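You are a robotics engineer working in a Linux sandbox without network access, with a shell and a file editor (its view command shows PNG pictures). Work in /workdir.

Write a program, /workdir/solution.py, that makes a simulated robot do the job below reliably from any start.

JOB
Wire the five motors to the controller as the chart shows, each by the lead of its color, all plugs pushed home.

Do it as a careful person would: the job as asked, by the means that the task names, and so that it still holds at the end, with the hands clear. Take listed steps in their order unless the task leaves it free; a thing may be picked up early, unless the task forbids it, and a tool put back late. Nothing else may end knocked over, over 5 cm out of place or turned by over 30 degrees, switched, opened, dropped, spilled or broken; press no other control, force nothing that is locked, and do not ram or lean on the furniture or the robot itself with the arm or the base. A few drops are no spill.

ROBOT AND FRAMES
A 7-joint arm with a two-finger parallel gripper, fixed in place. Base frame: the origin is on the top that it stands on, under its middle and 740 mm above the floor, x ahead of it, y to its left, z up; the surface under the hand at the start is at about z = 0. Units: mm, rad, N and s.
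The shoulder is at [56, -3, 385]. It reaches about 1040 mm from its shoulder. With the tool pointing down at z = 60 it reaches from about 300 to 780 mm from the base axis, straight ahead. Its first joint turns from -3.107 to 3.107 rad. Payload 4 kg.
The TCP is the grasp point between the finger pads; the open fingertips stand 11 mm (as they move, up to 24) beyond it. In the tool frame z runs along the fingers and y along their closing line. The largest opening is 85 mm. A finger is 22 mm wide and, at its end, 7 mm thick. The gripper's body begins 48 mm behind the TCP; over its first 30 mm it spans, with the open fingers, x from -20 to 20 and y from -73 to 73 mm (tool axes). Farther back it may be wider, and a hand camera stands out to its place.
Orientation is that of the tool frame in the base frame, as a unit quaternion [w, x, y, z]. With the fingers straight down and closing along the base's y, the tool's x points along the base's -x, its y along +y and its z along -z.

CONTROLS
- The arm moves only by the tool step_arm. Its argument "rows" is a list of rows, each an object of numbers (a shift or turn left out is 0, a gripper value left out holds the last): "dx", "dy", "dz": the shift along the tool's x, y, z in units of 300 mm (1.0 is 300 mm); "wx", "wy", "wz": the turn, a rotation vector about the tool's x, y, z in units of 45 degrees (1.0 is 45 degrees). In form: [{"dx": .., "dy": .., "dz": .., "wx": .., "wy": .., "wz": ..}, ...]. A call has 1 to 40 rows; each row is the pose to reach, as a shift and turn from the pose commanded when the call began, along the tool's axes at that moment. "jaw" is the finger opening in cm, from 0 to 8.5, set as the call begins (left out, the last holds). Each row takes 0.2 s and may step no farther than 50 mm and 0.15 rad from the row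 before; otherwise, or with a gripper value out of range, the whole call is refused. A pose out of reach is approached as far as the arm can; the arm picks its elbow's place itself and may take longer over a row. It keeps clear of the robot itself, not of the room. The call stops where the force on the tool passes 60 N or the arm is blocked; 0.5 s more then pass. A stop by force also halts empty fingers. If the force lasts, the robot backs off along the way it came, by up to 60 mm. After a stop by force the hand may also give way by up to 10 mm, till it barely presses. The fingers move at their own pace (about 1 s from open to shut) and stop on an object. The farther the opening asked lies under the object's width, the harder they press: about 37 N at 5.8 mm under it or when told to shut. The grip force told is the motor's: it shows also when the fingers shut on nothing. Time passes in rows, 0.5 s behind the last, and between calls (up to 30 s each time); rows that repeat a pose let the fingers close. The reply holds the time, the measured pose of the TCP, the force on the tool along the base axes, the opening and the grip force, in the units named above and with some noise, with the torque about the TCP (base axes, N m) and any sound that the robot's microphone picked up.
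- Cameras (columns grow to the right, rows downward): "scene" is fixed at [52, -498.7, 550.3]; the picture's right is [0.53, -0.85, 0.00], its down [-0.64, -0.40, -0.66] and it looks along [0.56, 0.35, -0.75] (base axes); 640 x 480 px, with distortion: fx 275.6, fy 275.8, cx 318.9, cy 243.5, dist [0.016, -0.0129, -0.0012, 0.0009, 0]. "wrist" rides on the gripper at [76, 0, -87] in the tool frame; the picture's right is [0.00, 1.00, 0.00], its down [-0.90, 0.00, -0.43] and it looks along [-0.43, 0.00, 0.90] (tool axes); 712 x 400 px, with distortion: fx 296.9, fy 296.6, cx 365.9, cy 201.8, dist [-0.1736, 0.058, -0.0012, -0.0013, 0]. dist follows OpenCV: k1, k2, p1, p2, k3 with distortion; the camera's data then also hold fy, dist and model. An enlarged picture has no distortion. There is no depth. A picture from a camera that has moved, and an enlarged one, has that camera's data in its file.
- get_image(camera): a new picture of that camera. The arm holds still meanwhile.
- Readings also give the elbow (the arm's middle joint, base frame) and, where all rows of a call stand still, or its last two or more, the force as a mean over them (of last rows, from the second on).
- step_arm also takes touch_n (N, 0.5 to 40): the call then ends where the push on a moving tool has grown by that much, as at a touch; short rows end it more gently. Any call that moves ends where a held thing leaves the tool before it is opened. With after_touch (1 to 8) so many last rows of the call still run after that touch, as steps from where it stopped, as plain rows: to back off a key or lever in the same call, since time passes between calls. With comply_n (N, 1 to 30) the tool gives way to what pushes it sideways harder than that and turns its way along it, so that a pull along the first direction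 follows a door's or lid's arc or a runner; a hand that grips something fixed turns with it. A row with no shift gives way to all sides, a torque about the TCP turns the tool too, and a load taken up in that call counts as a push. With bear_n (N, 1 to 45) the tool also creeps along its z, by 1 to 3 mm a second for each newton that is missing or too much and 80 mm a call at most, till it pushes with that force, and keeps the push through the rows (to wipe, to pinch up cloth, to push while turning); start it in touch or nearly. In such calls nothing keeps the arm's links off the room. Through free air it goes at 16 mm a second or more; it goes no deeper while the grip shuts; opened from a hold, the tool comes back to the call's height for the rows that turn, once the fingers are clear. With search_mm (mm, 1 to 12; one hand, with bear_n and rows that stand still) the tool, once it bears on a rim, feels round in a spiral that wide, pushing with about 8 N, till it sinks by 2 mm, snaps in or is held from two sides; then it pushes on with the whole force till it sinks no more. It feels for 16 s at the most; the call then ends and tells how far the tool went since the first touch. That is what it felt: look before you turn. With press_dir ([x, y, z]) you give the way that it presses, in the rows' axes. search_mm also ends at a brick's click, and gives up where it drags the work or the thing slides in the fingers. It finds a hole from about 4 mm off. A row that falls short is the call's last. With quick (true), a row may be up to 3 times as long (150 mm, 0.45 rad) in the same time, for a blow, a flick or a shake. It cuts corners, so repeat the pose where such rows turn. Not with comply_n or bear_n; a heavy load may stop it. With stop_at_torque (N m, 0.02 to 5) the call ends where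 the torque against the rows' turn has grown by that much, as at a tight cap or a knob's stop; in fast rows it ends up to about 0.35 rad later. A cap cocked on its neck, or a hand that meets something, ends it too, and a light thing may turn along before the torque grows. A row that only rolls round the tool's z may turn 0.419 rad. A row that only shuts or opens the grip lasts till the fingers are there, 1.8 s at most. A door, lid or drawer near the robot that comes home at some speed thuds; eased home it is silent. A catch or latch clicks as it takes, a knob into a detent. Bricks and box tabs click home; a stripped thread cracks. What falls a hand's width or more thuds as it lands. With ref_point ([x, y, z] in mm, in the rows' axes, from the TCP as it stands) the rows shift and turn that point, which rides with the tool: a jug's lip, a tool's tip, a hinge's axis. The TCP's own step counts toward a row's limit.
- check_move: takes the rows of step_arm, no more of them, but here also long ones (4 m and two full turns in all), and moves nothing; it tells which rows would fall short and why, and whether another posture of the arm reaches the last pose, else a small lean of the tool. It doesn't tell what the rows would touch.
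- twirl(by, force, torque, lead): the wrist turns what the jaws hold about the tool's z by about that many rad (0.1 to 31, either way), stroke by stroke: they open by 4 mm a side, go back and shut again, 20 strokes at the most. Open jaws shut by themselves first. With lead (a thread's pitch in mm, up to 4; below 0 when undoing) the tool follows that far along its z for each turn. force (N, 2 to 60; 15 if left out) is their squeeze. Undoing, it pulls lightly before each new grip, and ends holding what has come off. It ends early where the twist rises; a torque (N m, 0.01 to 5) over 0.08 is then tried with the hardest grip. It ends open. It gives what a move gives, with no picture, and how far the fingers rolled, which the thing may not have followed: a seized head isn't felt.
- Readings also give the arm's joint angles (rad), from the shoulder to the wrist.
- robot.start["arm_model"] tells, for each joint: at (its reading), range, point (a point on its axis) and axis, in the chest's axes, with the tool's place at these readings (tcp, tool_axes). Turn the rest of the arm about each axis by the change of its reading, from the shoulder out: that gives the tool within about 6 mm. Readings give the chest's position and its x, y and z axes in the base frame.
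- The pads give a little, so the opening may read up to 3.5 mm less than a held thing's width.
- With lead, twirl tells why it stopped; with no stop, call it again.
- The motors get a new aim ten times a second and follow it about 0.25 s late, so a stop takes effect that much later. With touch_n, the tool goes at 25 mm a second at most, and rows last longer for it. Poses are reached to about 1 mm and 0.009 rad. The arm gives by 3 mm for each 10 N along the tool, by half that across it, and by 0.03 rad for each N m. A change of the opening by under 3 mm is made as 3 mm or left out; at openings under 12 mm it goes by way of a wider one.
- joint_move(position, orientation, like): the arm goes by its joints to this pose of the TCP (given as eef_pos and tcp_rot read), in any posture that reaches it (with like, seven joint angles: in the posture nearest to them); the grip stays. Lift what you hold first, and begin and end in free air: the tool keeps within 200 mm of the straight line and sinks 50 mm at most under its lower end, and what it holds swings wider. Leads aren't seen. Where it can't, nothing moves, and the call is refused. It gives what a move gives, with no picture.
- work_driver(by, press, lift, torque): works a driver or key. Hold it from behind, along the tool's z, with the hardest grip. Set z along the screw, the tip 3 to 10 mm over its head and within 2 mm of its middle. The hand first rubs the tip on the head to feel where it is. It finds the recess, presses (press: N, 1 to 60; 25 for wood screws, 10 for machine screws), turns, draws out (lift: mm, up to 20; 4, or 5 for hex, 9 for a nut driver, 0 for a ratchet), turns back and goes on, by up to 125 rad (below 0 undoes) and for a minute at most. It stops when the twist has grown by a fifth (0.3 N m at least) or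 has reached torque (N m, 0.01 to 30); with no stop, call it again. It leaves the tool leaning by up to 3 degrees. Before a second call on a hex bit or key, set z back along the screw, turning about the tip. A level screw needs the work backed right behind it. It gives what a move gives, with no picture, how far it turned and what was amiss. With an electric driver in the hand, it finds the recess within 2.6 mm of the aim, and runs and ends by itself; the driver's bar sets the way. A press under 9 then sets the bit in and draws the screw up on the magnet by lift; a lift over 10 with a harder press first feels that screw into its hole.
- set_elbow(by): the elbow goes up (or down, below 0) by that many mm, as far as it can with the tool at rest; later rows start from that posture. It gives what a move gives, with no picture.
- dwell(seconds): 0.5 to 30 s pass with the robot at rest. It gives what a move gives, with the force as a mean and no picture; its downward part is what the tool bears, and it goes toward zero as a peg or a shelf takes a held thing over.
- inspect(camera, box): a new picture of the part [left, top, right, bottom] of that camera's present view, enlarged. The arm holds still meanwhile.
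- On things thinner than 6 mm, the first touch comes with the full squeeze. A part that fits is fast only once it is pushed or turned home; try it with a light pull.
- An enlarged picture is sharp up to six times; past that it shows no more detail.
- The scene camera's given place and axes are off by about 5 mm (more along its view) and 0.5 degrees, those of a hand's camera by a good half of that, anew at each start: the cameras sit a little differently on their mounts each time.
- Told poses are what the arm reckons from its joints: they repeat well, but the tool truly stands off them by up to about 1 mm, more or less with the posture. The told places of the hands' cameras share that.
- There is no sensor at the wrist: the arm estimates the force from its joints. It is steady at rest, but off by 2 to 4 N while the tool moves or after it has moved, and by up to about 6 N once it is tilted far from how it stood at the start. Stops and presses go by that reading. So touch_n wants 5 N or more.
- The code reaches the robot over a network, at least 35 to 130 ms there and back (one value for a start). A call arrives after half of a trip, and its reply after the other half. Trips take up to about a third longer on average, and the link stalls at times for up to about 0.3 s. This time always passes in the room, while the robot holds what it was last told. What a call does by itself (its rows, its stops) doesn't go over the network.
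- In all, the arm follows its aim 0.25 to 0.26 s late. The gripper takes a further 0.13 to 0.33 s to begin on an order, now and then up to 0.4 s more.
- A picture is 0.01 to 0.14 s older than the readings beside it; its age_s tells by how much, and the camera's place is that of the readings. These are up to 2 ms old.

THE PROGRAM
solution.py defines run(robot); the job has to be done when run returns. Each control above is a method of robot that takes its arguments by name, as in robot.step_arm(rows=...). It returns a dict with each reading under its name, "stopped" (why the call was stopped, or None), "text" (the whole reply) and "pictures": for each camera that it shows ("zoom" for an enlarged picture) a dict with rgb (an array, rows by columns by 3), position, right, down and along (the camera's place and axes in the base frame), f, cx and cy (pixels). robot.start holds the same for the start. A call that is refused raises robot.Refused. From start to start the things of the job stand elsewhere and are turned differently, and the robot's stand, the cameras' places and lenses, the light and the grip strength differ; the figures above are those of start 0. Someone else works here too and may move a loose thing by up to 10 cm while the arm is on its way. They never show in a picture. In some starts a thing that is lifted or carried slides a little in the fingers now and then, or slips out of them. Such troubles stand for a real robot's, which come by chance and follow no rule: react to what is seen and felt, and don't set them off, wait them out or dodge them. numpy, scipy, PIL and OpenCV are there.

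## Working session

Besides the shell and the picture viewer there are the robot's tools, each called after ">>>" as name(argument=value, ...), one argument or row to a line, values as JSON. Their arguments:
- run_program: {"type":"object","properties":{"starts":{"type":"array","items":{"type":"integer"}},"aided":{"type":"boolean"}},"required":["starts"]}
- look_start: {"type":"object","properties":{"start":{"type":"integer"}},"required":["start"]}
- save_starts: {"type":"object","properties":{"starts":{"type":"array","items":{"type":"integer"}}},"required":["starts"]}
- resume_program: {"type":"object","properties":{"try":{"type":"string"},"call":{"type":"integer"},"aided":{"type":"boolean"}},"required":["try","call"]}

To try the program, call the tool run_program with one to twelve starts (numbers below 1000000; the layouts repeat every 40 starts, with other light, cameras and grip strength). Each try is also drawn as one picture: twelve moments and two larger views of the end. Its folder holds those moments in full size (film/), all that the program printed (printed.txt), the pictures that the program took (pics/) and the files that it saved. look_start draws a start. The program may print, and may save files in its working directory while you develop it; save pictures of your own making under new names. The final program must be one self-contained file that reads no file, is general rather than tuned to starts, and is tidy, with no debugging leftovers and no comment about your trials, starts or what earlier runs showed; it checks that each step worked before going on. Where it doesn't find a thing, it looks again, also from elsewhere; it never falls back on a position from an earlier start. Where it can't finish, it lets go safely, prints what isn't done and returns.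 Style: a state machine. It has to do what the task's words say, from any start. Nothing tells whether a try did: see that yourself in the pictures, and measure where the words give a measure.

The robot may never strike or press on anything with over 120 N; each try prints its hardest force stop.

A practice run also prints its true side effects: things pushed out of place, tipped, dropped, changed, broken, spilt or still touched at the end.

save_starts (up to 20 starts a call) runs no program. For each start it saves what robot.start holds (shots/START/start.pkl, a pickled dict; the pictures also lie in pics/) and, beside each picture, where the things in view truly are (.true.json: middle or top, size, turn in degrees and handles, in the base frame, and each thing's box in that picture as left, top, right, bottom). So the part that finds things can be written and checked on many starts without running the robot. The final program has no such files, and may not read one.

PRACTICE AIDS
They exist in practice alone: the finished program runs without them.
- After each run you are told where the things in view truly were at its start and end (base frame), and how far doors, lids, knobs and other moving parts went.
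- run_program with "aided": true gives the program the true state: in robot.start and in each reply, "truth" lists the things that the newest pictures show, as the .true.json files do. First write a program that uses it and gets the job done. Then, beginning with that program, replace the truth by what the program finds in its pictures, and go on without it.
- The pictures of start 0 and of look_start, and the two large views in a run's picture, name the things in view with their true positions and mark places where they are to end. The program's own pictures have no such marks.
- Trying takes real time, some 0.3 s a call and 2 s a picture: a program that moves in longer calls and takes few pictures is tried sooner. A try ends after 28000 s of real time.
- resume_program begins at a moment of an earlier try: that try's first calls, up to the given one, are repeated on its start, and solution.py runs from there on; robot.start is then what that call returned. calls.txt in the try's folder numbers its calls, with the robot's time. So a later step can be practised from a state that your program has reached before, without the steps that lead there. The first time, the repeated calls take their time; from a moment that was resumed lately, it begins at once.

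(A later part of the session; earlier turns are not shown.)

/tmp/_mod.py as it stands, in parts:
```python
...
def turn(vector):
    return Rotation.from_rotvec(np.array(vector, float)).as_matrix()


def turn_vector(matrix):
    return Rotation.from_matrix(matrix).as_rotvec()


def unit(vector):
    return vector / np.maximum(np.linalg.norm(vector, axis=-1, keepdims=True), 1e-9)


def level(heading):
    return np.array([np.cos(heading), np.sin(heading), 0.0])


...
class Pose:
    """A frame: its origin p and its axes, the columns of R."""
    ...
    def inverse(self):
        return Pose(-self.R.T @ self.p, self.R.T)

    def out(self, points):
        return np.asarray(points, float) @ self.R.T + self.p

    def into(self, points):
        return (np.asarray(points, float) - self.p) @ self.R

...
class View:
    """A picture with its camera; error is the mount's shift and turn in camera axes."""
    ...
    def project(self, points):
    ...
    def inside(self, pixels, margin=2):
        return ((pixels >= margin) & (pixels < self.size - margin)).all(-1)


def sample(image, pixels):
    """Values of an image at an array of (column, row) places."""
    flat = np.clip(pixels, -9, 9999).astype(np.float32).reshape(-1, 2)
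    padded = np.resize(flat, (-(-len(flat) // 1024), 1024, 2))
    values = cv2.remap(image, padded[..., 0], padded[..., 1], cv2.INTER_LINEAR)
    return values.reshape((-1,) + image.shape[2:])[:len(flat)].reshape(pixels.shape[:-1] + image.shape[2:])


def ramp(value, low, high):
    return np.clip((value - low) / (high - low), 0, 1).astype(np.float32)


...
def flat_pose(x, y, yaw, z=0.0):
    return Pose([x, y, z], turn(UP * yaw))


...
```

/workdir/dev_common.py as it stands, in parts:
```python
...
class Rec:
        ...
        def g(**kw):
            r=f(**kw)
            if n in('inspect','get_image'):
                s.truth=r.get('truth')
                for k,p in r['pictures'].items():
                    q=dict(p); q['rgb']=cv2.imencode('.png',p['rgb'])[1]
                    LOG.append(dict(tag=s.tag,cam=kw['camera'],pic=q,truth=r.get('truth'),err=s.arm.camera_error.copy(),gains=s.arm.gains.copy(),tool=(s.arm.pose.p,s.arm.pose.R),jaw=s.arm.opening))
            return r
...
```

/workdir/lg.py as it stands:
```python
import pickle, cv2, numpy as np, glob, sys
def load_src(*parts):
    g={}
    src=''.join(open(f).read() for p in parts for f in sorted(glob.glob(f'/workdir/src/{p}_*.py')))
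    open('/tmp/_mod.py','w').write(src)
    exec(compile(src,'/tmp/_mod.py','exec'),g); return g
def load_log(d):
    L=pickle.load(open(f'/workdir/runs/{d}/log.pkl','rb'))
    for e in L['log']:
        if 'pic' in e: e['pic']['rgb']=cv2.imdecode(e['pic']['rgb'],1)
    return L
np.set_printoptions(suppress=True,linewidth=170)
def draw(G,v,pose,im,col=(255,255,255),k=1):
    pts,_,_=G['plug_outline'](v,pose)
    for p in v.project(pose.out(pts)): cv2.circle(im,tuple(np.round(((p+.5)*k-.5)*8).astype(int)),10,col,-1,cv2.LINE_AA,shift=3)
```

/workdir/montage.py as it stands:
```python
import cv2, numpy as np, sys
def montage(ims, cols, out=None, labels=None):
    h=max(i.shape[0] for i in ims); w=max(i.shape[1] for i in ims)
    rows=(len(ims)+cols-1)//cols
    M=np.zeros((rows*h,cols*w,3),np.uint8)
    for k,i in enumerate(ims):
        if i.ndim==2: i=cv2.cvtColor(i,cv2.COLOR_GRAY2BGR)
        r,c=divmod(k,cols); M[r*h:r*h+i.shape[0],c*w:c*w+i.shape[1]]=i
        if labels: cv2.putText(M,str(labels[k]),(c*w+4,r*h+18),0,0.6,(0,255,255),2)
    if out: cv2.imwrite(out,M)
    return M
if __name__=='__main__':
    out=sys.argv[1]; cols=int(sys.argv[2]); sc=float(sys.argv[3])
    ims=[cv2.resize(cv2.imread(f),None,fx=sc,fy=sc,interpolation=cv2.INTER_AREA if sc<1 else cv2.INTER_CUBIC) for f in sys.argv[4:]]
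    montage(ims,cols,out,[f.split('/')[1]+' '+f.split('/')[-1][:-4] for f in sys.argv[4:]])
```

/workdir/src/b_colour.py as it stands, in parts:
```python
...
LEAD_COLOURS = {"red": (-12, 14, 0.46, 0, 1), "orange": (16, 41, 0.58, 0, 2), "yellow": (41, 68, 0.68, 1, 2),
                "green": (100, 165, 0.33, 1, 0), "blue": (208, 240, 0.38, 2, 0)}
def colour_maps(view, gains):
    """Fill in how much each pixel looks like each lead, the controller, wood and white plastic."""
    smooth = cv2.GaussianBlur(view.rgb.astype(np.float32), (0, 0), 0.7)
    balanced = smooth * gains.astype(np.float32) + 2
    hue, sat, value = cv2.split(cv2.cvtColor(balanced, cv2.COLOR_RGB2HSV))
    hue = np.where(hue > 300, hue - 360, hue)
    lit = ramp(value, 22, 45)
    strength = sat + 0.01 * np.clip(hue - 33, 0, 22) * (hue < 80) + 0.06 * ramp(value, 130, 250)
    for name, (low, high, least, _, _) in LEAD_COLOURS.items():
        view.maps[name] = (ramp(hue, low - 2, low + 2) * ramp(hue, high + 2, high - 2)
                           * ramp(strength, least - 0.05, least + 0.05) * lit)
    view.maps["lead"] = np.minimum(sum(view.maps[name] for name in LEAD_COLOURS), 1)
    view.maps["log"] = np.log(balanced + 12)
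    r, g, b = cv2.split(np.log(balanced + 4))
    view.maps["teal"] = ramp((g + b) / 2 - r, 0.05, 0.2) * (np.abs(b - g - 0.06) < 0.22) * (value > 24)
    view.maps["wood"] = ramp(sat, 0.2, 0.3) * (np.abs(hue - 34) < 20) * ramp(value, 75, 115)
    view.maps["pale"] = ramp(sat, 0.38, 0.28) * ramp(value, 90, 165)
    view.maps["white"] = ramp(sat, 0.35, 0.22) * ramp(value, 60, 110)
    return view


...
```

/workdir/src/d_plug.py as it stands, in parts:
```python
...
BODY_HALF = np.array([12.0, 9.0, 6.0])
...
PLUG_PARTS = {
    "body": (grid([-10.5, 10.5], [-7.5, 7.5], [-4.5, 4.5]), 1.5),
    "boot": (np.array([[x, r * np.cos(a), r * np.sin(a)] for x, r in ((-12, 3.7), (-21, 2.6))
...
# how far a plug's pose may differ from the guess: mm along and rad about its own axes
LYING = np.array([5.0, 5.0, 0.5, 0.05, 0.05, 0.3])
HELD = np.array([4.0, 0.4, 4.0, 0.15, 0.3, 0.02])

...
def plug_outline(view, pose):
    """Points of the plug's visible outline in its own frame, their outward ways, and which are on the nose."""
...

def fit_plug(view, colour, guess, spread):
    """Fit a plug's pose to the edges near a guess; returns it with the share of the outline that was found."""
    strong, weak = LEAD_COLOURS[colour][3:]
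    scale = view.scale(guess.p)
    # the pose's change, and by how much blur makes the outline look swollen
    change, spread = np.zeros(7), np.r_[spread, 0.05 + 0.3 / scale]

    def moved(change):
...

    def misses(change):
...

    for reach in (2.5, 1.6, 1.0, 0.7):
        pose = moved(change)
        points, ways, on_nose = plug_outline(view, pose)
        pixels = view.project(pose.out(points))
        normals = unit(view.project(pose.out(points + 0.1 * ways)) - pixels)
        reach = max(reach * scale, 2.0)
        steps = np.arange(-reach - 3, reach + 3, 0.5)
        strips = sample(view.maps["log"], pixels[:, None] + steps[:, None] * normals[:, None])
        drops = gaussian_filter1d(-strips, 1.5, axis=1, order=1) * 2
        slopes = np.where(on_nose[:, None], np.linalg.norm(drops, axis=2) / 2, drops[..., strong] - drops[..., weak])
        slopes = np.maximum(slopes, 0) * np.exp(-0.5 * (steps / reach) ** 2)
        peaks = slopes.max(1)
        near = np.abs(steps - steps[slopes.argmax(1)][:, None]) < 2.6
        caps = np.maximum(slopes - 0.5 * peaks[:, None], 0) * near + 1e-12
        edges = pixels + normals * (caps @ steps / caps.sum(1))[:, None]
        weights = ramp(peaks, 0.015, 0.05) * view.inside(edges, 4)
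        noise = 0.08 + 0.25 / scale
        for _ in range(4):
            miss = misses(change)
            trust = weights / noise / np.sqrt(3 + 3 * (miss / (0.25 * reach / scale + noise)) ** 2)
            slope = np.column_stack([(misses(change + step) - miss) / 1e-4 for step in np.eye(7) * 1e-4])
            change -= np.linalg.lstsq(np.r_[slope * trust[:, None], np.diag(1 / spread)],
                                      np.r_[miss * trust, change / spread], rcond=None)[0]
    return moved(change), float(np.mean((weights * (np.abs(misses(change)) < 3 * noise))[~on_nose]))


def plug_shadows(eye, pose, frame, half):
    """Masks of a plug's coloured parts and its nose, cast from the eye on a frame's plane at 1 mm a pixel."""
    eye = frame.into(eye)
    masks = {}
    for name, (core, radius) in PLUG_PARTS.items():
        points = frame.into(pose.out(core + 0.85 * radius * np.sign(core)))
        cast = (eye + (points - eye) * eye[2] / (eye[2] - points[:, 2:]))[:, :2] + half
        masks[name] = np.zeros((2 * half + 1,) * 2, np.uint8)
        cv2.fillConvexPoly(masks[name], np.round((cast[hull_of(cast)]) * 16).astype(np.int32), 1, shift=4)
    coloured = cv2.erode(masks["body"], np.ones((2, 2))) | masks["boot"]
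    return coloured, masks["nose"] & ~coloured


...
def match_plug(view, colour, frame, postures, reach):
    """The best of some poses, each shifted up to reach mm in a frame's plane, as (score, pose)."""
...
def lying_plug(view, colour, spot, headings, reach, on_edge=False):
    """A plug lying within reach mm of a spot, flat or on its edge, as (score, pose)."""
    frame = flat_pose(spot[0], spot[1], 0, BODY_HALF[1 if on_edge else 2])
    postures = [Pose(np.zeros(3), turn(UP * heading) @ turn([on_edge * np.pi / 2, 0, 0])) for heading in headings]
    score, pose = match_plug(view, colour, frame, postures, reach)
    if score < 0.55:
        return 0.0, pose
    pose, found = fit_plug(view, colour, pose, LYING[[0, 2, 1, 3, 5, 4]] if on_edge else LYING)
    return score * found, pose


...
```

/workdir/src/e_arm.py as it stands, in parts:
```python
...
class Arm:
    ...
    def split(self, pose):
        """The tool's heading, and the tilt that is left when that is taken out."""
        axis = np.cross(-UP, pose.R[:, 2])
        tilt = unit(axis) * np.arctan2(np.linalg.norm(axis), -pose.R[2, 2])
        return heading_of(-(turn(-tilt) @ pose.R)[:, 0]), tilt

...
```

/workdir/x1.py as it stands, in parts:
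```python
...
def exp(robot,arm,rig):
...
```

View /workdir/v/a.png

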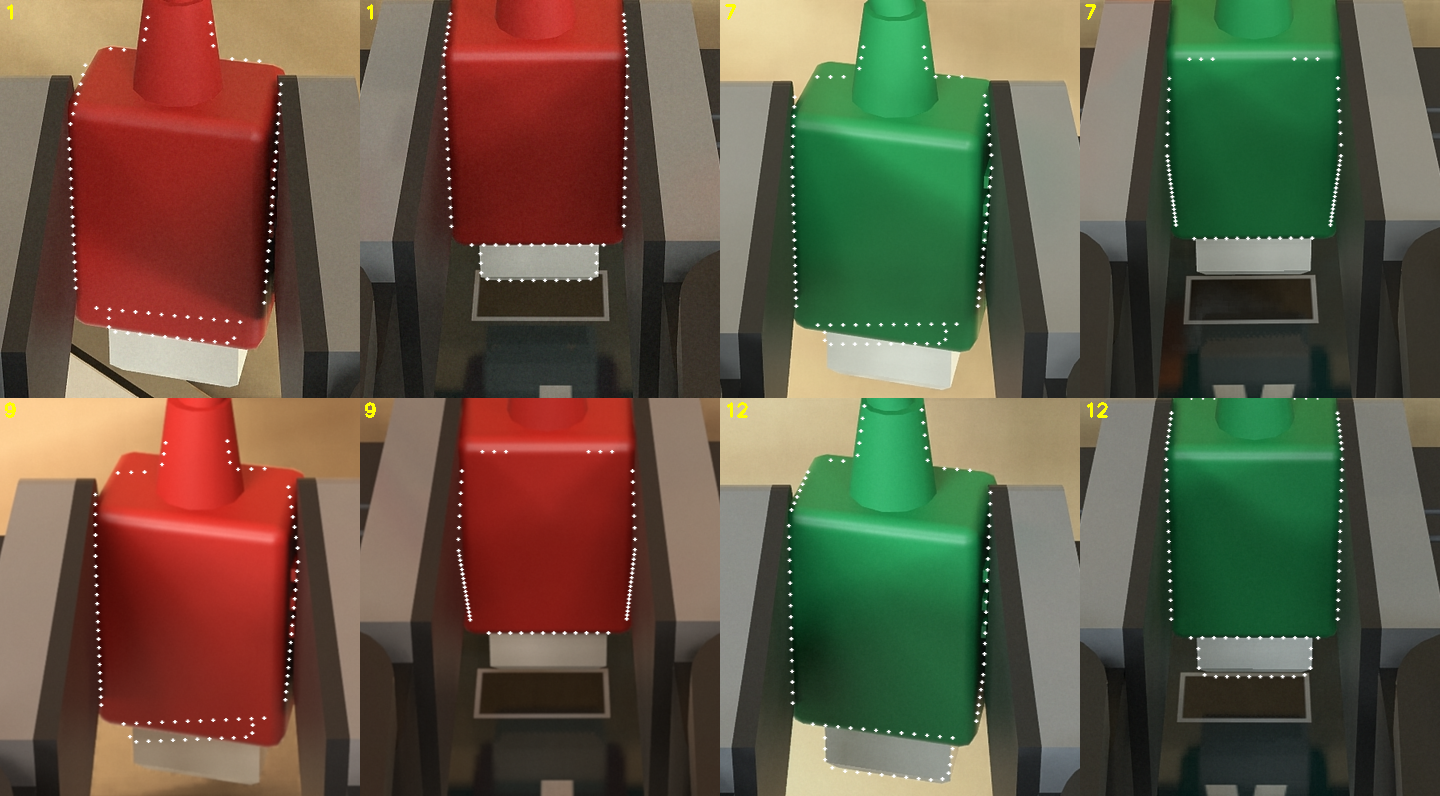

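```bash
cd /workdir && python - <<'E'
s=open('src/d_plug.py').read()
s=s.replace("""    # the pose's change, and by how much blur makes the outline look swollen
    change, spread = np.zeros(7), np.r_[spread, 0.05 + 0.3 / scale]
""","""    # the pose's change, the outline's swelling by blur, and that of the flanks, which fingers may shade
    change, spread = np.zeros(8), np.r_[spread[:6], 0.02 + 0.3 / scale, spread[6]]
""")
s=s.replace("""        return ((view.project(moved(change).out(points)) - edges) * normals).sum(1) / scale + change[6] * ~on_nose
""","""        gaps = ((view.project(moved(change).out(points)) - edges) * normals).sum(1) / scale
        return gaps + change[6] * ~on_nose + change[7] * on_flank
""")
s=s.replace("        pixels = view.project(pose.out(points))\n","        on_flank = (np.abs(ways[:, 1]) > 0.7) & (np.abs(points[:, 0]) < 12)\n        pixels = view.project(pose.out(points))\n")
s=s.replace("np.eye(7) * 1e-4","np.eye(8) * 1e-4")
s=s.replace("weights = ramp(peaks, 0.015, 0.05) * view.inside(edges, 4)","weights = ramp(peaks, 0.015, 0.05) * view.inside(edges, 4)")
s=s.replace("trust = weights / noise /","trust = weights / (noise + 0.5 * spread[7] * on_flank) /")
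s=s.replace("""    return moved(change), float(np.mean((weights * (np.abs(misses(change)) < 3 * noise))[~on_nose]))""",
"""    found = weights * (np.abs(misses(change)) < 3 * noise + spread[7] * on_flank)
    return moved(change), float(np.average(found, weights=1 - 0.6 * on_flank - 0.4 * on_nose))""")
s=s.replace("LYING = np.array([5.0, 5.0, 0.5, 0.05, 0.05, 0.3])","LYING = np.array([5.0, 5.0, 0.5, 0.05, 0.05, 0.3, 0.02])")
s=s.replace("HELD = np.array([4.0, 0.4, 4.0, 0.15, 0.3, 0.02])","HELD = np.array([4.0, 1.5, 4.0, 0.15, 0.3, 0.02, 0.5])")
s=s.replace("LYING[[0, 2, 1, 3, 5, 4]]","LYING[[0, 2, 1, 3, 5, 4, 6]]")
open('src/d_plug.py','w').write(s)
E
cat > t_held.py <<'E'
from lg import *
G=load_src('a','b','c','d'); globals().update(G)
from montage import montage
ims=[];lab=[]
FLAT=Pose([-2,0,19.5],np.diag([-1,1,-1.]))
for s in [1,7,9,12,15,22,24]:
    L=load_log(f'008_start{s}'); rig=Pose(*L['rig']); c=open(f'runs/008_start{s}/printed.txt').read().split('test ')[1].split()[0]
    print(s,c,rig.p[2].round(2))
    P=[e for e in L['log'] if e['tag'] in('held','front','in','out')]
    for k,e in enumerate(P):
        if k not in(1,6,8,9): continue
        v=colour_maps(View(e['pic'],e['err']),e['gains']); tool=Pose(*e['tool']); g=tool@FLAT
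        if k<6: g=tool@Pose([-2,0,21.5],FLAT.R@turn([.22,0,0]))
        sc,pose=match_plug(v,c,g,[Pose([0,0,0],np.eye(3))],10)
        pose,f=fit_plug(v,c,pose,HELD); pose,f=fit_plug(v,c,pose,HELD); d=g.inverse()@pose
        print('  ',e['tag'].ljust(5),d.p.round(2),np.degrees(turn_vector(d.R)).round(1),round(sc,2),round(f,2),e['jaw'],'rig',rig.into(pose.p).round(1))
        if k in(1,6) and len(ims)<8: im=np.ascontiguousarray(v.rgb[...,::-1]); draw(G,v,pose,im); ims.append(im[:,180:540]); lab.append(s)
montage(ims,4,'v/a.png',lab)
E
python t_held.py
```

```text
1 red 0.05
   held  [ 2.84 -1.58 -4.72] [  3.1 -11.7   2.6] 1.0 0.81 19.2 rig [157.9 -56.   41.8]
   held  [ 0.87 -0.87 -0.92] [-0.  -1.1  0.4] 1.0 0.95 18.1 rig [157.6 -59.1   4.8]
   front [-0.32 -0.52  0.24] [ 0.1 -0.7  0.2] 0.91 0.73 18.1 rig [ 76.2 -25.4  34.9]
   in    [ 0.59 -0.78 -2.69] [  0.2 -10.2  -0.1] 0.78 0.78 18.1 rig [ 76.1 -10.2  31.1]
7 green -0.04
   held  [ 2.36  0.41 -3.05] [ 0.8 -1.9  0.2] 1.03 0.93 19.1 rig [-121.6 -133.8   44.5]
   held  [ 1.33  0.87 -2.22] [-0.2 -1.5 -0.3] 1.03 0.96 17.9 rig [-125.1 -133.3    4. ]
   front [ 0.26  0.69 -0.9 ] [-0.2 -4.2 -0.2] 0.99 0.72 17.9 rig [-76.5 -24.4  32.7]
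   in    [-0.85 -0.54 -1.76] [-7.  -7.4 -5.1] 0.78 0.69 17.9 rig [-75.3 -10.8  32.4]
9 red -0.06
   held  [ 2.08  0.4  -2.85] [ 0.2 -1.8  0.1] 1.01 0.91 19.2 rig [167.3 -57.4  43.3]
   held  [ 1.55  1.21 -1.68] [-0.1 -1.3  0. ] 0.98 0.96 18.0 rig [166.9 -57.4   4.7]
   front [0.21 1.01 0.05] [ 0.1 -3.1 -0.1] 0.87 0.7 18.0 rig [ 75. -25.  34.]
   in    [ 0.08 -0.43 -1.83] [-7.9 -7.7 -4.7] 0.68 0.6 18.0 rig [ 76.8 -10.9  32.6]
12 green -0.03
   held  [ 0.83  0.05 -2.69] [-0.2 -1.9  0.3] 0.99 0.97 19.2 rig [-123.6 -137.1   43.3]
   held  [ 1.25  0.53 -1.93] [ 0.  -1.9 -0. ] 1.07 0.96 18.0 rig [-122.7 -136.6    4. ]
   front [ 0.24  0.56 -0.32] [-0.2 -4.   0. ] 0.97 0.71 18.0 rig [-76.9 -24.5  33. ]
   in    [-1.19 -0.76 -1.13] [-6.9 -7.6 -4.7] 0.85 0.7 18.0 rig [-74.6 -10.8  32.6]
15 green -0.06
   held  [ 2.32 -0.85 -2.57] [ 0.1 -1.5  0.4] 1.06 0.98 19.2 rig [-126.6  -88.8   44.2]
   held  [ 2.05 -0.2  -1.37] [-0.2 -1.9  0.2] 1.06 1.0 18.0 rig [-126.8  -89.5    4.2]
   front [ 2.15 -0.3  -1.21] [-0.3 -3.2  0.1] 1.01 0.85 18.0 rig [-75.5 -23.   32.1]
   in    [ 0.04 -1.79 -1.22] [-6.6 -9.  -4.2] 0.81 0.64 18.0 rig [-74.2  -9.8  32. ]
22 green -0.06
   held  [ 2.03 -0.87 -3.04] [ 1.5 -2.2  0.9] 1.0 0.85 19.1 rig [-52.6 -69.4  43.7]
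   held  [ 0.44 -0.69 -0.49] [-0.1  4.   0.4] 1.09 0.88 17.9 rig [-53.5 -70.6   6.4]
   front [ 0.56 -0.42 -1.05] [ 0.1 -3.4  0.3] 1.01 0.72 17.9 rig [-38.2 -25.1  33.5]
   in    [-1.62 -1.57 -2.02] [-7.3 -6.  -4.5] 0.82 0.6 17.9 rig [-35.9 -10.9  32.5]
24 red 0.16
   held  [ 2.06  0.72 -2.12] [ 2.  -2.8  0.7] 1.02 0.87 19.2 rig [156.3 -82.7  44.4]
   held  [0.2  1.25 0.89] [0.3 3.9 0.2] 1.03 0.88 17.9 rig [152.6 -85.4   7. ]
   front [0.29 0.89 0.31] [ 0.1 -0.9  0.3] 0.95 0.74 17.9 rig [ 75.  -24.5  34.9]
   in    [ 0.11  1.04 -2.93] [ 0.3 -9.9  1.1] 0.8 0.83 17.9 rig [ 75.5 -10.2  31.2]
```

View /workdir/v/a.png

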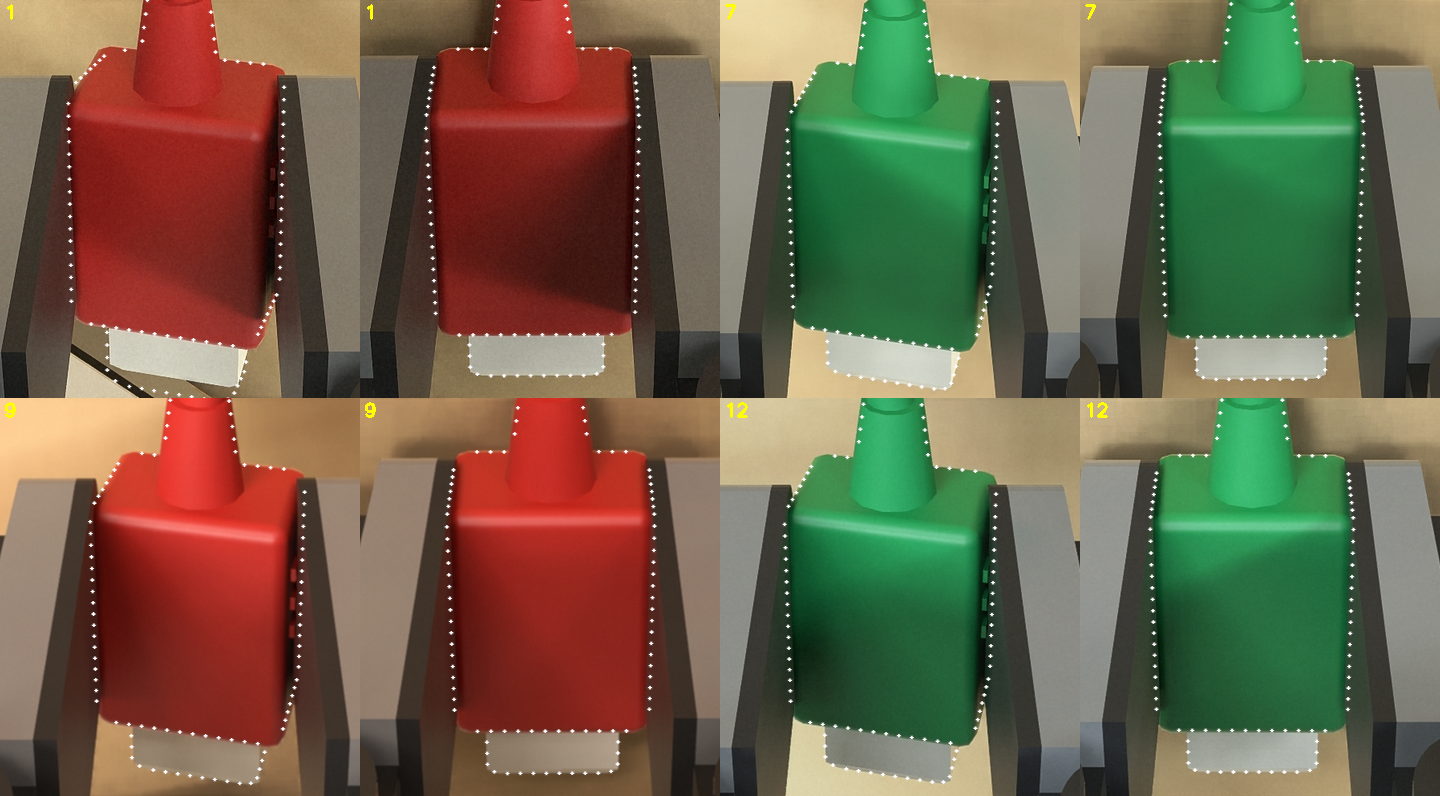

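```bash
cd /workdir && cat > t_model.py <<'E'
from lg import *
G=load_src('a','b','c','d'); globals().update(G)
from montage import montage
FLAT=Pose([-2,0,19.5],np.diag([-1,1,-1.]))
def prof(v,pose,pts,way,c):
    """mean colour profile across an edge, in mm along way"""
    t=np.arange(-1.6,1.61,.02); ray=unit(pose.into(v.pose.p)-np.mean(pts,0)); way=unit(way-(way@ray)*ray)
    P=np.array(pts)[:,None]+t[:,None]*way
    return t,sample(v.rgb.astype(np.float32),v.project(pose.out(P))).mean(0)
def edge(v,pose,pts,way,c):
    t,p=prof(v,pose,pts,np.array(way,float),c); g=np.linalg.norm(gaussian_filter1d(p,3,axis=0,order=1),axis=1); k=g.argmax(); w=np.maximum(g-.5*g[k],0)*(abs(t-t[k])<.3)
    return w@t/w.sum()
out={'held':[],'plug':[]}; crops=[]
for s in [1,3,7,9,12,15,22,24]:
    L=load_log(f'008_start{s}'); rig=Pose(*L['rig']); c0=open(f'runs/008_start{s}/printed.txt').read().split('test ')[1].split()[0]
    H=[e for e in L['log'] if e['tag']=='held']
    for e in ([H[-1]] if s!=3 else [])+[e for e in L['log'] if e['tag'].startswith('plug') and 'orange' not in e['tag']]:
        v=colour_maps(View(e['pic'],e['err']),e['gains']); tool=Pose(*e['tool']); c=c0 if e['tag']=='held' else e['tag'].split()[1]
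        T=[(np.array(t['centre']),np.radians(t['yaw']+90)) for t in e['truth'] if t['name']==c+' plug']
        p,y=min(T,key=lambda t:np.linalg.norm(v.project(t[0])-v.size/2))
        g=flat_pose(p[0],p[1],y,6+rig.p[2]); sc,g=match_plug(v,c,g,[Pose([0,0,0],np.eye(3))],6)
        for _ in range(2): g,f=fit_plug(v,c,g,np.array([5,5,.001,1e-4,1e-4,.3,.5]))
        eye=unit(g.into(v.pose.p)); n=np.array([eye[2],0,-eye[0]])
        bb=edge(v,g,[np.array([-10.5,y,-4.5])-1.5*n for y in(-6.5,-5.5,5.5,6.5)],-n,c)
        ft=edge(v,g,[np.array([10.5,y,4.5])+1.5*n for y in(-4,-2,0,2,4)],n,c)
        tip=edge(v,g,[[20.2,y,1.4] for y in(-4,-2,0,2,4)],n,c)
        ns=[edge(v,g,[[x,k*6.25,2.6] for x in(16,17,18)],[0,k,0],c) for k in(-1,1)]
        fl=[edge(v,g,[[x,k*9,4.5] for x in(-8,7,9)],[0,k,0],c) for k in(-1,1)]
        out[e['tag'][:4]].append([bb+ft,tip-ft,sum(ns),sum(fl),np.degrees(np.arcsin(-eye[0]))])
        if e['tag']=='held':
            px=v.project(g.out([17,0,2.6])).astype(int); crops.append(cv2.resize(v.rgb[px[1]-50:px[1]+40,px[0]-100:px[0]+100,::-1],None,fx=2.2,fy=2.2,interpolation=cv2.INTER_CUBIC))
print('length  nose_len  nose_w  body_w  angle'); print(np.array(out['held']).round(2)); print(np.percentile(out['plug'],[10,25,50,75,90],axis=0).round(2))
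montage(crops,4,'v/a.png')
E
python t_model.py
```

```text
length  nose_len  nose_w  body_w  angle
[[ 0.03  0.06 -0.02 -0.86 37.14]
 [-0.08  0.04 -0.05 -0.91 35.69]
 [-0.02  0.05  0.02 -0.94 35.82]
 [-0.04  0.08 -0.02 -0.93 36.68]
 [-0.02  0.06 -0.   -0.9  36.8 ]
 [-0.09  0.99 -0.04 -0.92 35.65]
 [ 0.1   0.86  0.07 -0.77 37.22]]
[[-0.17 -0.19 -0.02 -0.38 26.73]
 [-0.15 -0.01 -0.01 -0.35 26.9 ]
 [-0.13  0.04  0.04 -0.32 27.44]
 [-0.08  0.08  0.1  -0.11 27.7 ]
 [-0.04  0.12  0.16  0.12 27.83]]
```

View /workdir/v/a.png

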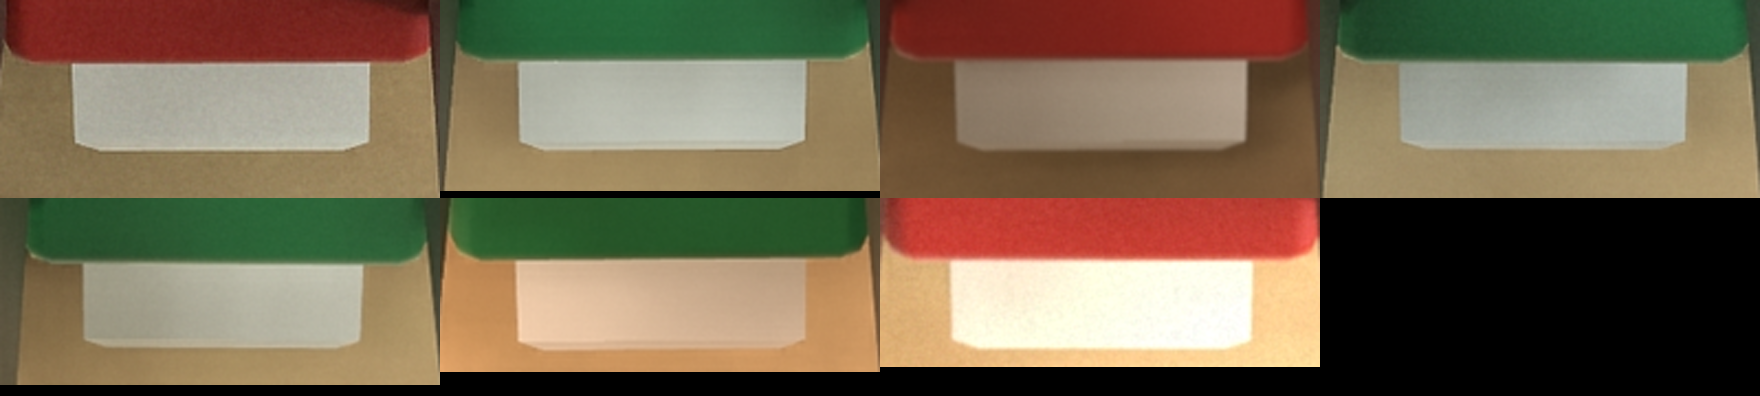

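```bash
cd /workdir && python - <<'E'
s=open('src/b_colour.py').read()
s=s.replace('    view.maps["log"] = np.log(balanced + 12)\n','    view.maps["balanced"] = balanced\n')
open('src/b_colour.py','w').write(s)
s=open('src/d_plug.py').read()
a=s.index('def fit_plug'); b=s.index('def plug_shadows')
s=s[:a]+'''def find_edges(view, colour, pixels, normals, on_nose, reach):
    """Where the lead's colour or the white nose ends, within reach pixels along each normal, and how surely."""
    strong, weak = LEAD_COLOURS[colour][3:]
    steps = np.arange(-reach - 4, reach + 4, 0.5)
    strips = sample(view.maps["balanced"], pixels[:, None] + steps[:, None] * normals[:, None])
    drops = gaussian_filter1d(-np.log(strips + 12), 1.5, axis=1, order=1) * 2
    slopes = np.where(on_nose[:, None], np.linalg.norm(drops, axis=2) / 2, drops[..., strong] - drops[..., weak])
    slopes = np.minimum(slopes, 0.1 + 0.1 * slopes) * np.exp(-0.5 * (steps / reach) ** 2)
    near = np.abs(steps - steps[slopes.argmax(1)][:, None]) < 3.1
    sharp = np.linalg.norm(gaussian_filter1d(strips, 1.2, axis=1, order=1), axis=2) * near
    caps = np.maximum(sharp - 0.6 * sharp.max(1, keepdims=True), 0) + 1e-12
    edges = pixels + normals * (caps @ steps / caps.sum(1))[:, None]
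    return edges, ramp(slopes.max(1), 0.015, 0.05) * view.inside(edges, 4)


def fit_plug(view, colour, guess, spread):
    """Fit a plug's pose to the edges near a guess; returns it with the share of the outline that was found."""
    scale = view.scale(guess.p)
    noise = 0.07 + 0.25 / scale
    # the pose's change, the outline's swelling by blur, and that of the flanks, which fingers may shade
    change, spread = np.zeros(8), np.r_[spread[:6], 0.2 / scale, spread[6]]

    def moved(change):
        return guess @ Pose(change[:3], turn(change[3:6]))

    def misses(change):
        gaps = ((view.project(moved(change).out(points)) - edges) * normals).sum(1) / scale
        return gaps + change[6] + change[7] * on_flank

    for reach in (2.5, 1.6, 1.0, 0.7, 0.7):
        pose = moved(change)
        points, ways, on_nose = plug_outline(view, pose)
        on_flank = (np.abs(ways[:, 1]) > 0.7) & (np.abs(points[:, 0]) < BODY_HALF[0])
        pixels = view.project(pose.out(points))
        normals = unit(view.project(pose.out(points + 0.1 * ways)) - pixels)
        edges, weights = find_edges(view, colour, pixels, normals, on_nose, max(reach * scale, 2.0))
        doubt = noise + spread[7] * on_flank
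        for _ in range(4):
            miss = misses(change)
            trust = weights / doubt / np.sqrt(3 + 3 * (miss / (0.25 * (reach - 0.6) + doubt)) ** 2)
            slope = np.column_stack([(misses(change + step) - miss) / 1e-4 for step in np.eye(8) * 1e-4])
            change -= np.linalg.lstsq(np.r_[slope * trust[:, None], np.diag(1 / spread)],
                                      np.r_[miss * trust, change / spread], rcond=None)[0]
    found = weights * (np.abs(misses(change)) < 2 * noise + doubt)
    return moved(change), float(np.average(found, weights=1 - 0.6 * on_flank - 0.3 * on_nose))


'''+s[b:]
s=s.replace("[-7.5, 7.5]","[-7.35, 7.35]").replace("0.3, 0.02])\nHELD","0.3, 0.05])\nHELD")
open('src/d_plug.py','w').write(s)
E
sed -i 's/pose,f=fit_plug(v,c,pose,HELD); pose,f=fit_plug(v,c,pose,HELD);/pose,f=fit_plug(v,c,pose,HELD);/; s/if k not in(1,6,8,9)/if k not in(0,1,6)/' t_held.py; python t_held.py; python t_plug2.py | tail -5; python t_plug.py | tail -6
```

```text
1 red 0.05
   held  [ 0.19 -0.32 -0.75] [ 0.4 -0.7 -0.3] 0.98 0.91 19.6 rig [158.1 -59.9   5.8]
   held  [ 0.55 -0.58 -1.36] [-0.1 -0.9 -0.1] 1.0 0.9 19.2 rig [158.2 -58.4  45.1]
   held  [ 0.01 -0.83  0.19] [-0.1 -0.4  0.3] 1.0 0.89 18.1 rig [158.  -59.9   5.9]
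7 green -0.04
   held  [ 1.24  0.86 -1.87] [ 0.8 -0.7 -0.3] 1.04 0.92 19.1 rig [-121.5 -134.8    5.4]
   held  [ 1.48  0.76 -1.69] [ 0.2 -0.6 -0.3] 1.04 0.87 19.1 rig [-121.7 -134.8   45.9]
   held  [ 0.49  0.78 -0.92] [ 0.  -0.2  0. ] 1.03 0.93 17.9 rig [-124.9 -134.1    5.3]
9 red -0.06
   held  [ 1.18  0.85 -1.66] [ 1.5 -0.7  0.5] 1.0 0.87 19.2 rig [166.5 -58.3   5.3]
   held  [ 1.39  0.75 -1.81] [-0.1 -0.7 -0.4] 1.0 0.85 19.2 rig [166.7 -57.9  44.3]
   held  [ 0.71  1.15 -0.5 ] [ 0.4 -0.3  0.3] 0.98 0.91 18.0 rig [166.7 -58.2   5.9]
12 green -0.03
   held  [-0.2   0.77 -0.87] [ 0.7 -0.9 -0. ] 1.01 0.89 19.2 rig [-124.  -138.3    5.5]
   held  [-0.1   0.47 -1.35] [-0.7 -0.8 -0.2] 0.99 0.91 19.2 rig [-124.2 -138.    44.6]
   held  [ 0.26  0.49 -0.51] [ 0.4 -0.7  0.2] 1.07 0.91 18.0 rig [-122.9 -137.5    5.4]
15 green -0.06
   held  [ 0.68 -0.08 -0.39] [ 0.6 -0.2  0.1] 1.05 0.92 19.2 rig [-127.5  -90.4    5.9]
   held  [ 1.25 -0.43 -1.03] [-0.3 -0.3 -0. ] 1.07 0.87 19.2 rig [-127.1  -89.9   45.8]
   held  [ 1.03 -0.2   0.07] [-0.4 -0.7  0. ] 1.06 0.93 18.0 rig [-126.9  -90.5    5.6]
22 green -0.06
   held  [ 0.88 -0.4  -1.61] [ 0.6 -1.   0. ] 1.01 0.84 19.1 rig [-53.3 -70.8   5.5]
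   held  [ 1.06 -0.52 -1.57] [ 0.7 -0.7  0.4] 1.03 0.84 19.1 rig [-53.4 -70.   45.1]
   held  [ 0.96 -0.63 -1.3 ] [-0.1 -0.3  0.3] 1.09 0.83 17.9 rig [-53.3 -70.1   5.6]
24 red 0.16
   held  [ 1.22  1.35 -0.72] [ 0.9 -1.  -0. ] 0.99 0.82 19.2 rig [156.8 -83.6   6.1]
   held  [ 1.45  1.01 -1.21] [ 0.7 -1.1 -0. ] 1.03 0.81 19.2 rig [156.4 -83.4  45.3]
   held  [ 0.71  1.32 -0.02] [-0.  -0.4 -0.1] 1.03 0.81 17.9 rig [152.2 -85.    6.1]
[[-1.58 -1.42 -0.3  -3.56 -1.42 -0.71  0.78  0.28]
 [-1.45 -1.23 -0.25 -1.96 -0.38 -0.6   0.8   0.33]
 [-0.56 -0.23 -0.   -0.04  0.26  0.28  0.94  0.38]
 [ 0.14  0.85  0.48  2.44  2.7   0.81  0.98  0.45]
 [ 0.96  1.14  0.84  2.88  3.74  1.03  0.99  0.47]]
1.0331810017426808 205
[[-3.86 -1.55 -0.34 -5.01  0.4   0.99]
 [-1.61 -1.09 -0.04 -1.57  0.64  1.  ]
 [-0.22  0.12  0.04  0.01  0.87  1.  ]
 [ 1.14  1.53  0.13  2.23  0.98  1.  ]
 [ 2.71  2.17  1.06  4.41  1.03  1.  ]]
```

```bash
cd /workdir && cat > t_ped.py <<'E'
from lg import *
G=load_src('a','b','c','d'); globals().update(G)
from montage import montage
ims=[]
def line(v,im,a,b,c):
    P=np.linspace(a,b,30); ok=v.pose.into(P); ok=(ok[:,2]>20)&(np.abs(ok[:,:2]/ok[:,2:]).max(1)<1.7)
    for p in v.project(P[ok]): cv2.circle(im,tuple((p*1.3).astype(int)),1,c,-1)
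for s,k in [(3,5),(3,8),(24,5),(12,8)]:
    L=load_log(f'008_start{s}'); e=L['log'][k]; v=View(e['pic'],e['err'] if e['cam']=='wrist' else np.zeros(6)); im=cv2.resize((255*(v.rgb[...,::-1]/255)**.6).astype(np.uint8),None,fx=1.3,fy=1.3)
    for z,c in((0,(0,0,255)),(60,(0,255,0)),(120,(255,0,0))):
        h=100; C=[[-h,-h,z],[h,-h,z],[h,h,z],[-h,h,z]]
        for i in range(4): line(v,im,np.array(C[i]),np.array(C[(i+1)%4]),c)
    for a in np.arange(0,6.3,.1): line(v,im,150*level(a),150*level(a+.01),(0,255,255))
    ims.append(im)
montage(ims,2,'v/a.png')
E
python t_ped.py
```

```text
(no output)
```

View /workdir/v/a.png

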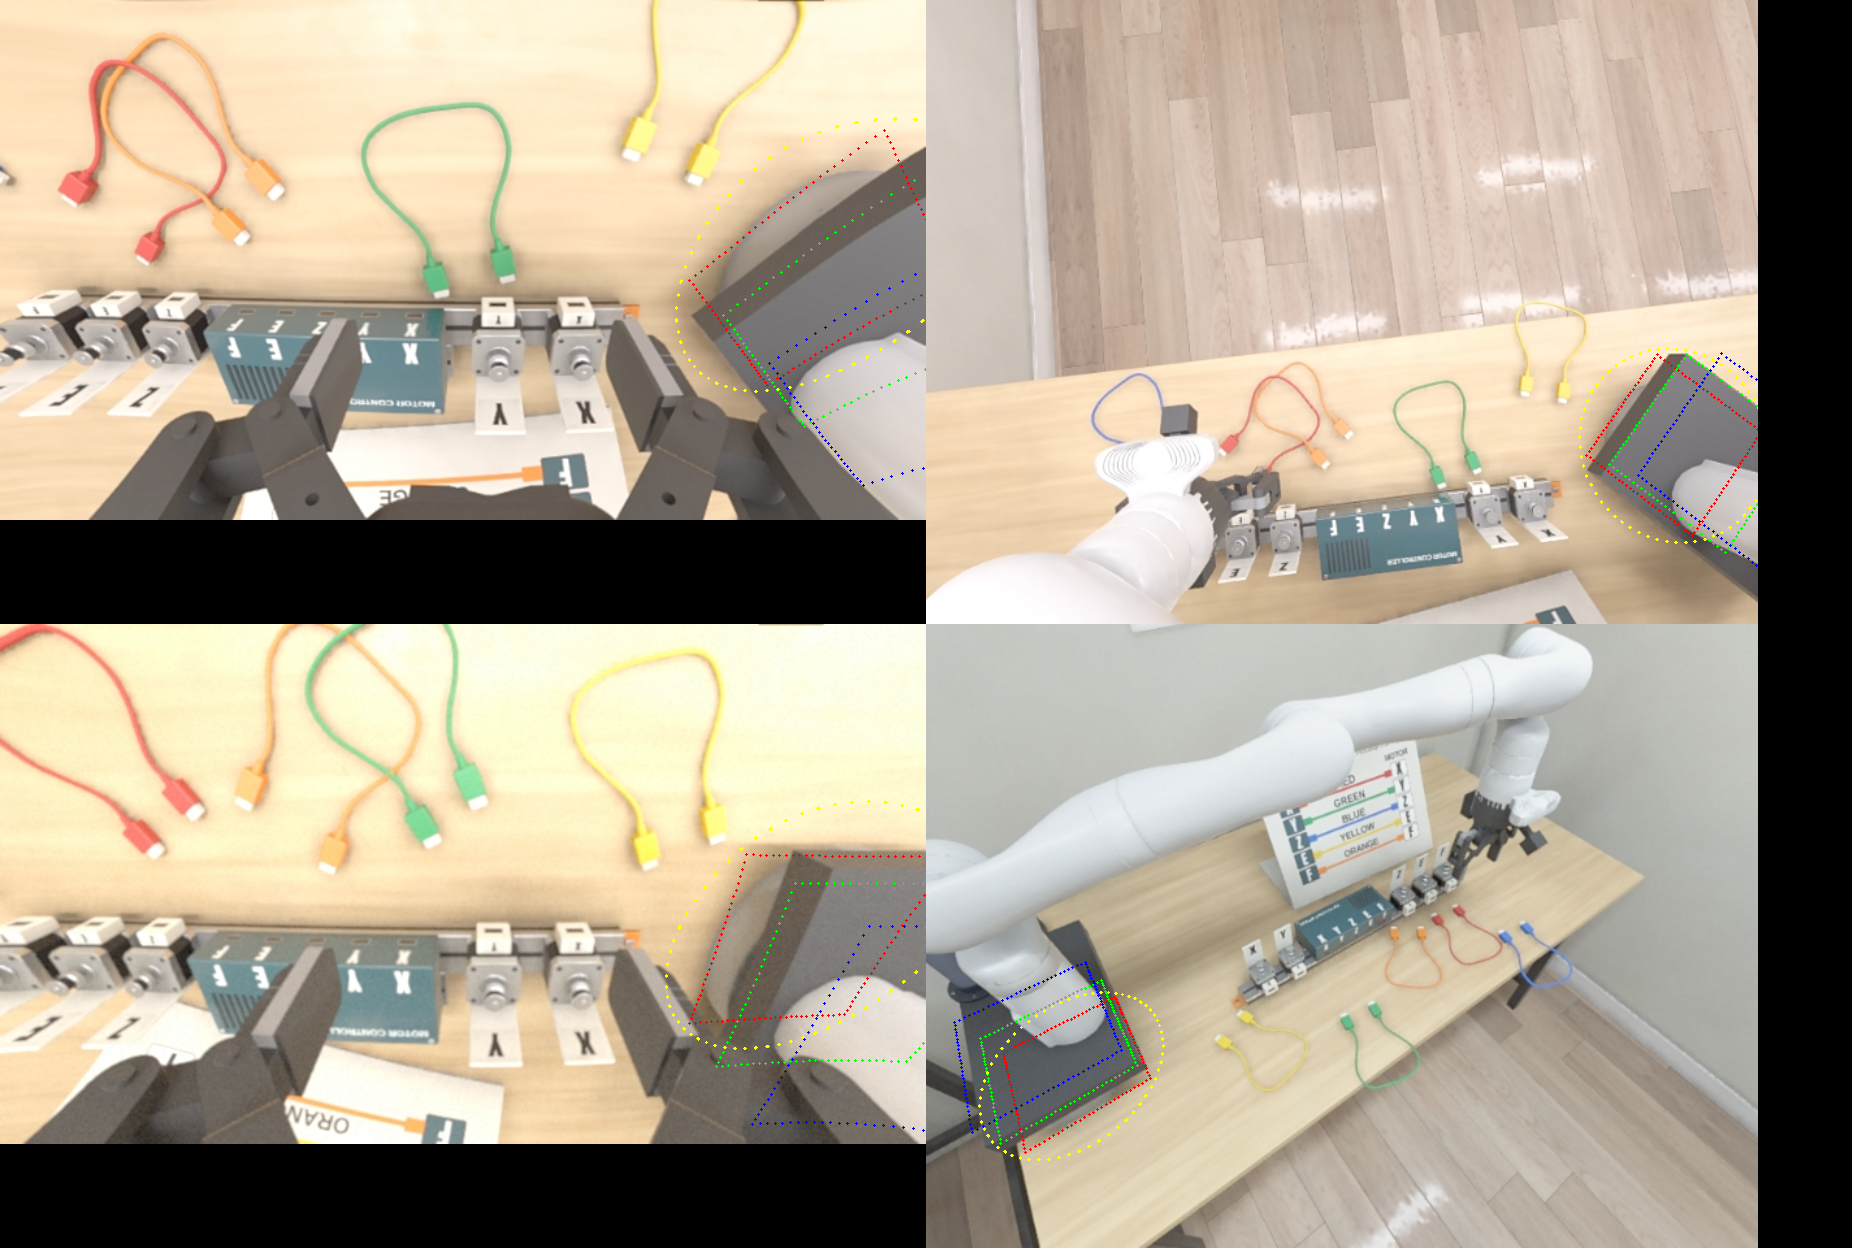

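```bash
cd /workdir && python - <<'E'
s=open('t_ped.py').read()
s=s.replace("((0,(0,0,255)),(60,(0,255,0)),(120,(255,0,0)))","((70,(0,255,0)),(100,(255,0,0)))").replace("h=100; C=[[-h,-h,z],[h,-h,z],[h,h,z],[-h,h,z]]","h=125; C=[[-200,-h,z],[110,-h,z],[110,h,z],[-200,h,z]]").replace("150*level","120*level")
s=s.replace("ims.append(im)","ims.append(im[100:520,560:] if (s,k)!=(12,8) else im[200:620,:370])").replace("montage(ims,2","montage(ims,4")
open('t_ped.py','w').write(s)
E
python t_ped.py; cat > t_edge.py <<'E'
from lg import *
G=load_src('a','b','c','d'); globals().update(G)
import json
R=pickle.load(open('rigs.pkl','rb')); ims=[]
from montage import montage
for s in range(40):
    st=pickle.load(open(f'shots/{s}/start.pkl','rb')); r=R[s]; r=r[-3:] if len(r)>3 else r
    rig=flat_pose(*r); v=View(st['pictures']['scene'])
    xs,ys=np.meshgrid(np.arange(-600,700,5.),np.arange(200,-400,-5.)); im=sample(v.rgb,v.project(rig.out(np.stack([xs,ys,0*xs],-1))))[...,::-1].copy()
    for y in(-200,-300): cv2.line(im,(0,int((200-y)/5)),(8,int((200-y)/5)),(0,0,255),1); cv2.line(im,(126,int((200-y)/5)),(134,int((200-y)/5)),(0,0,255),1)
    ims.append(im)
montage(ims,6,'v/b.png',list(range(40)))
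E
python t_edge.py
```

```text
(no output)
```

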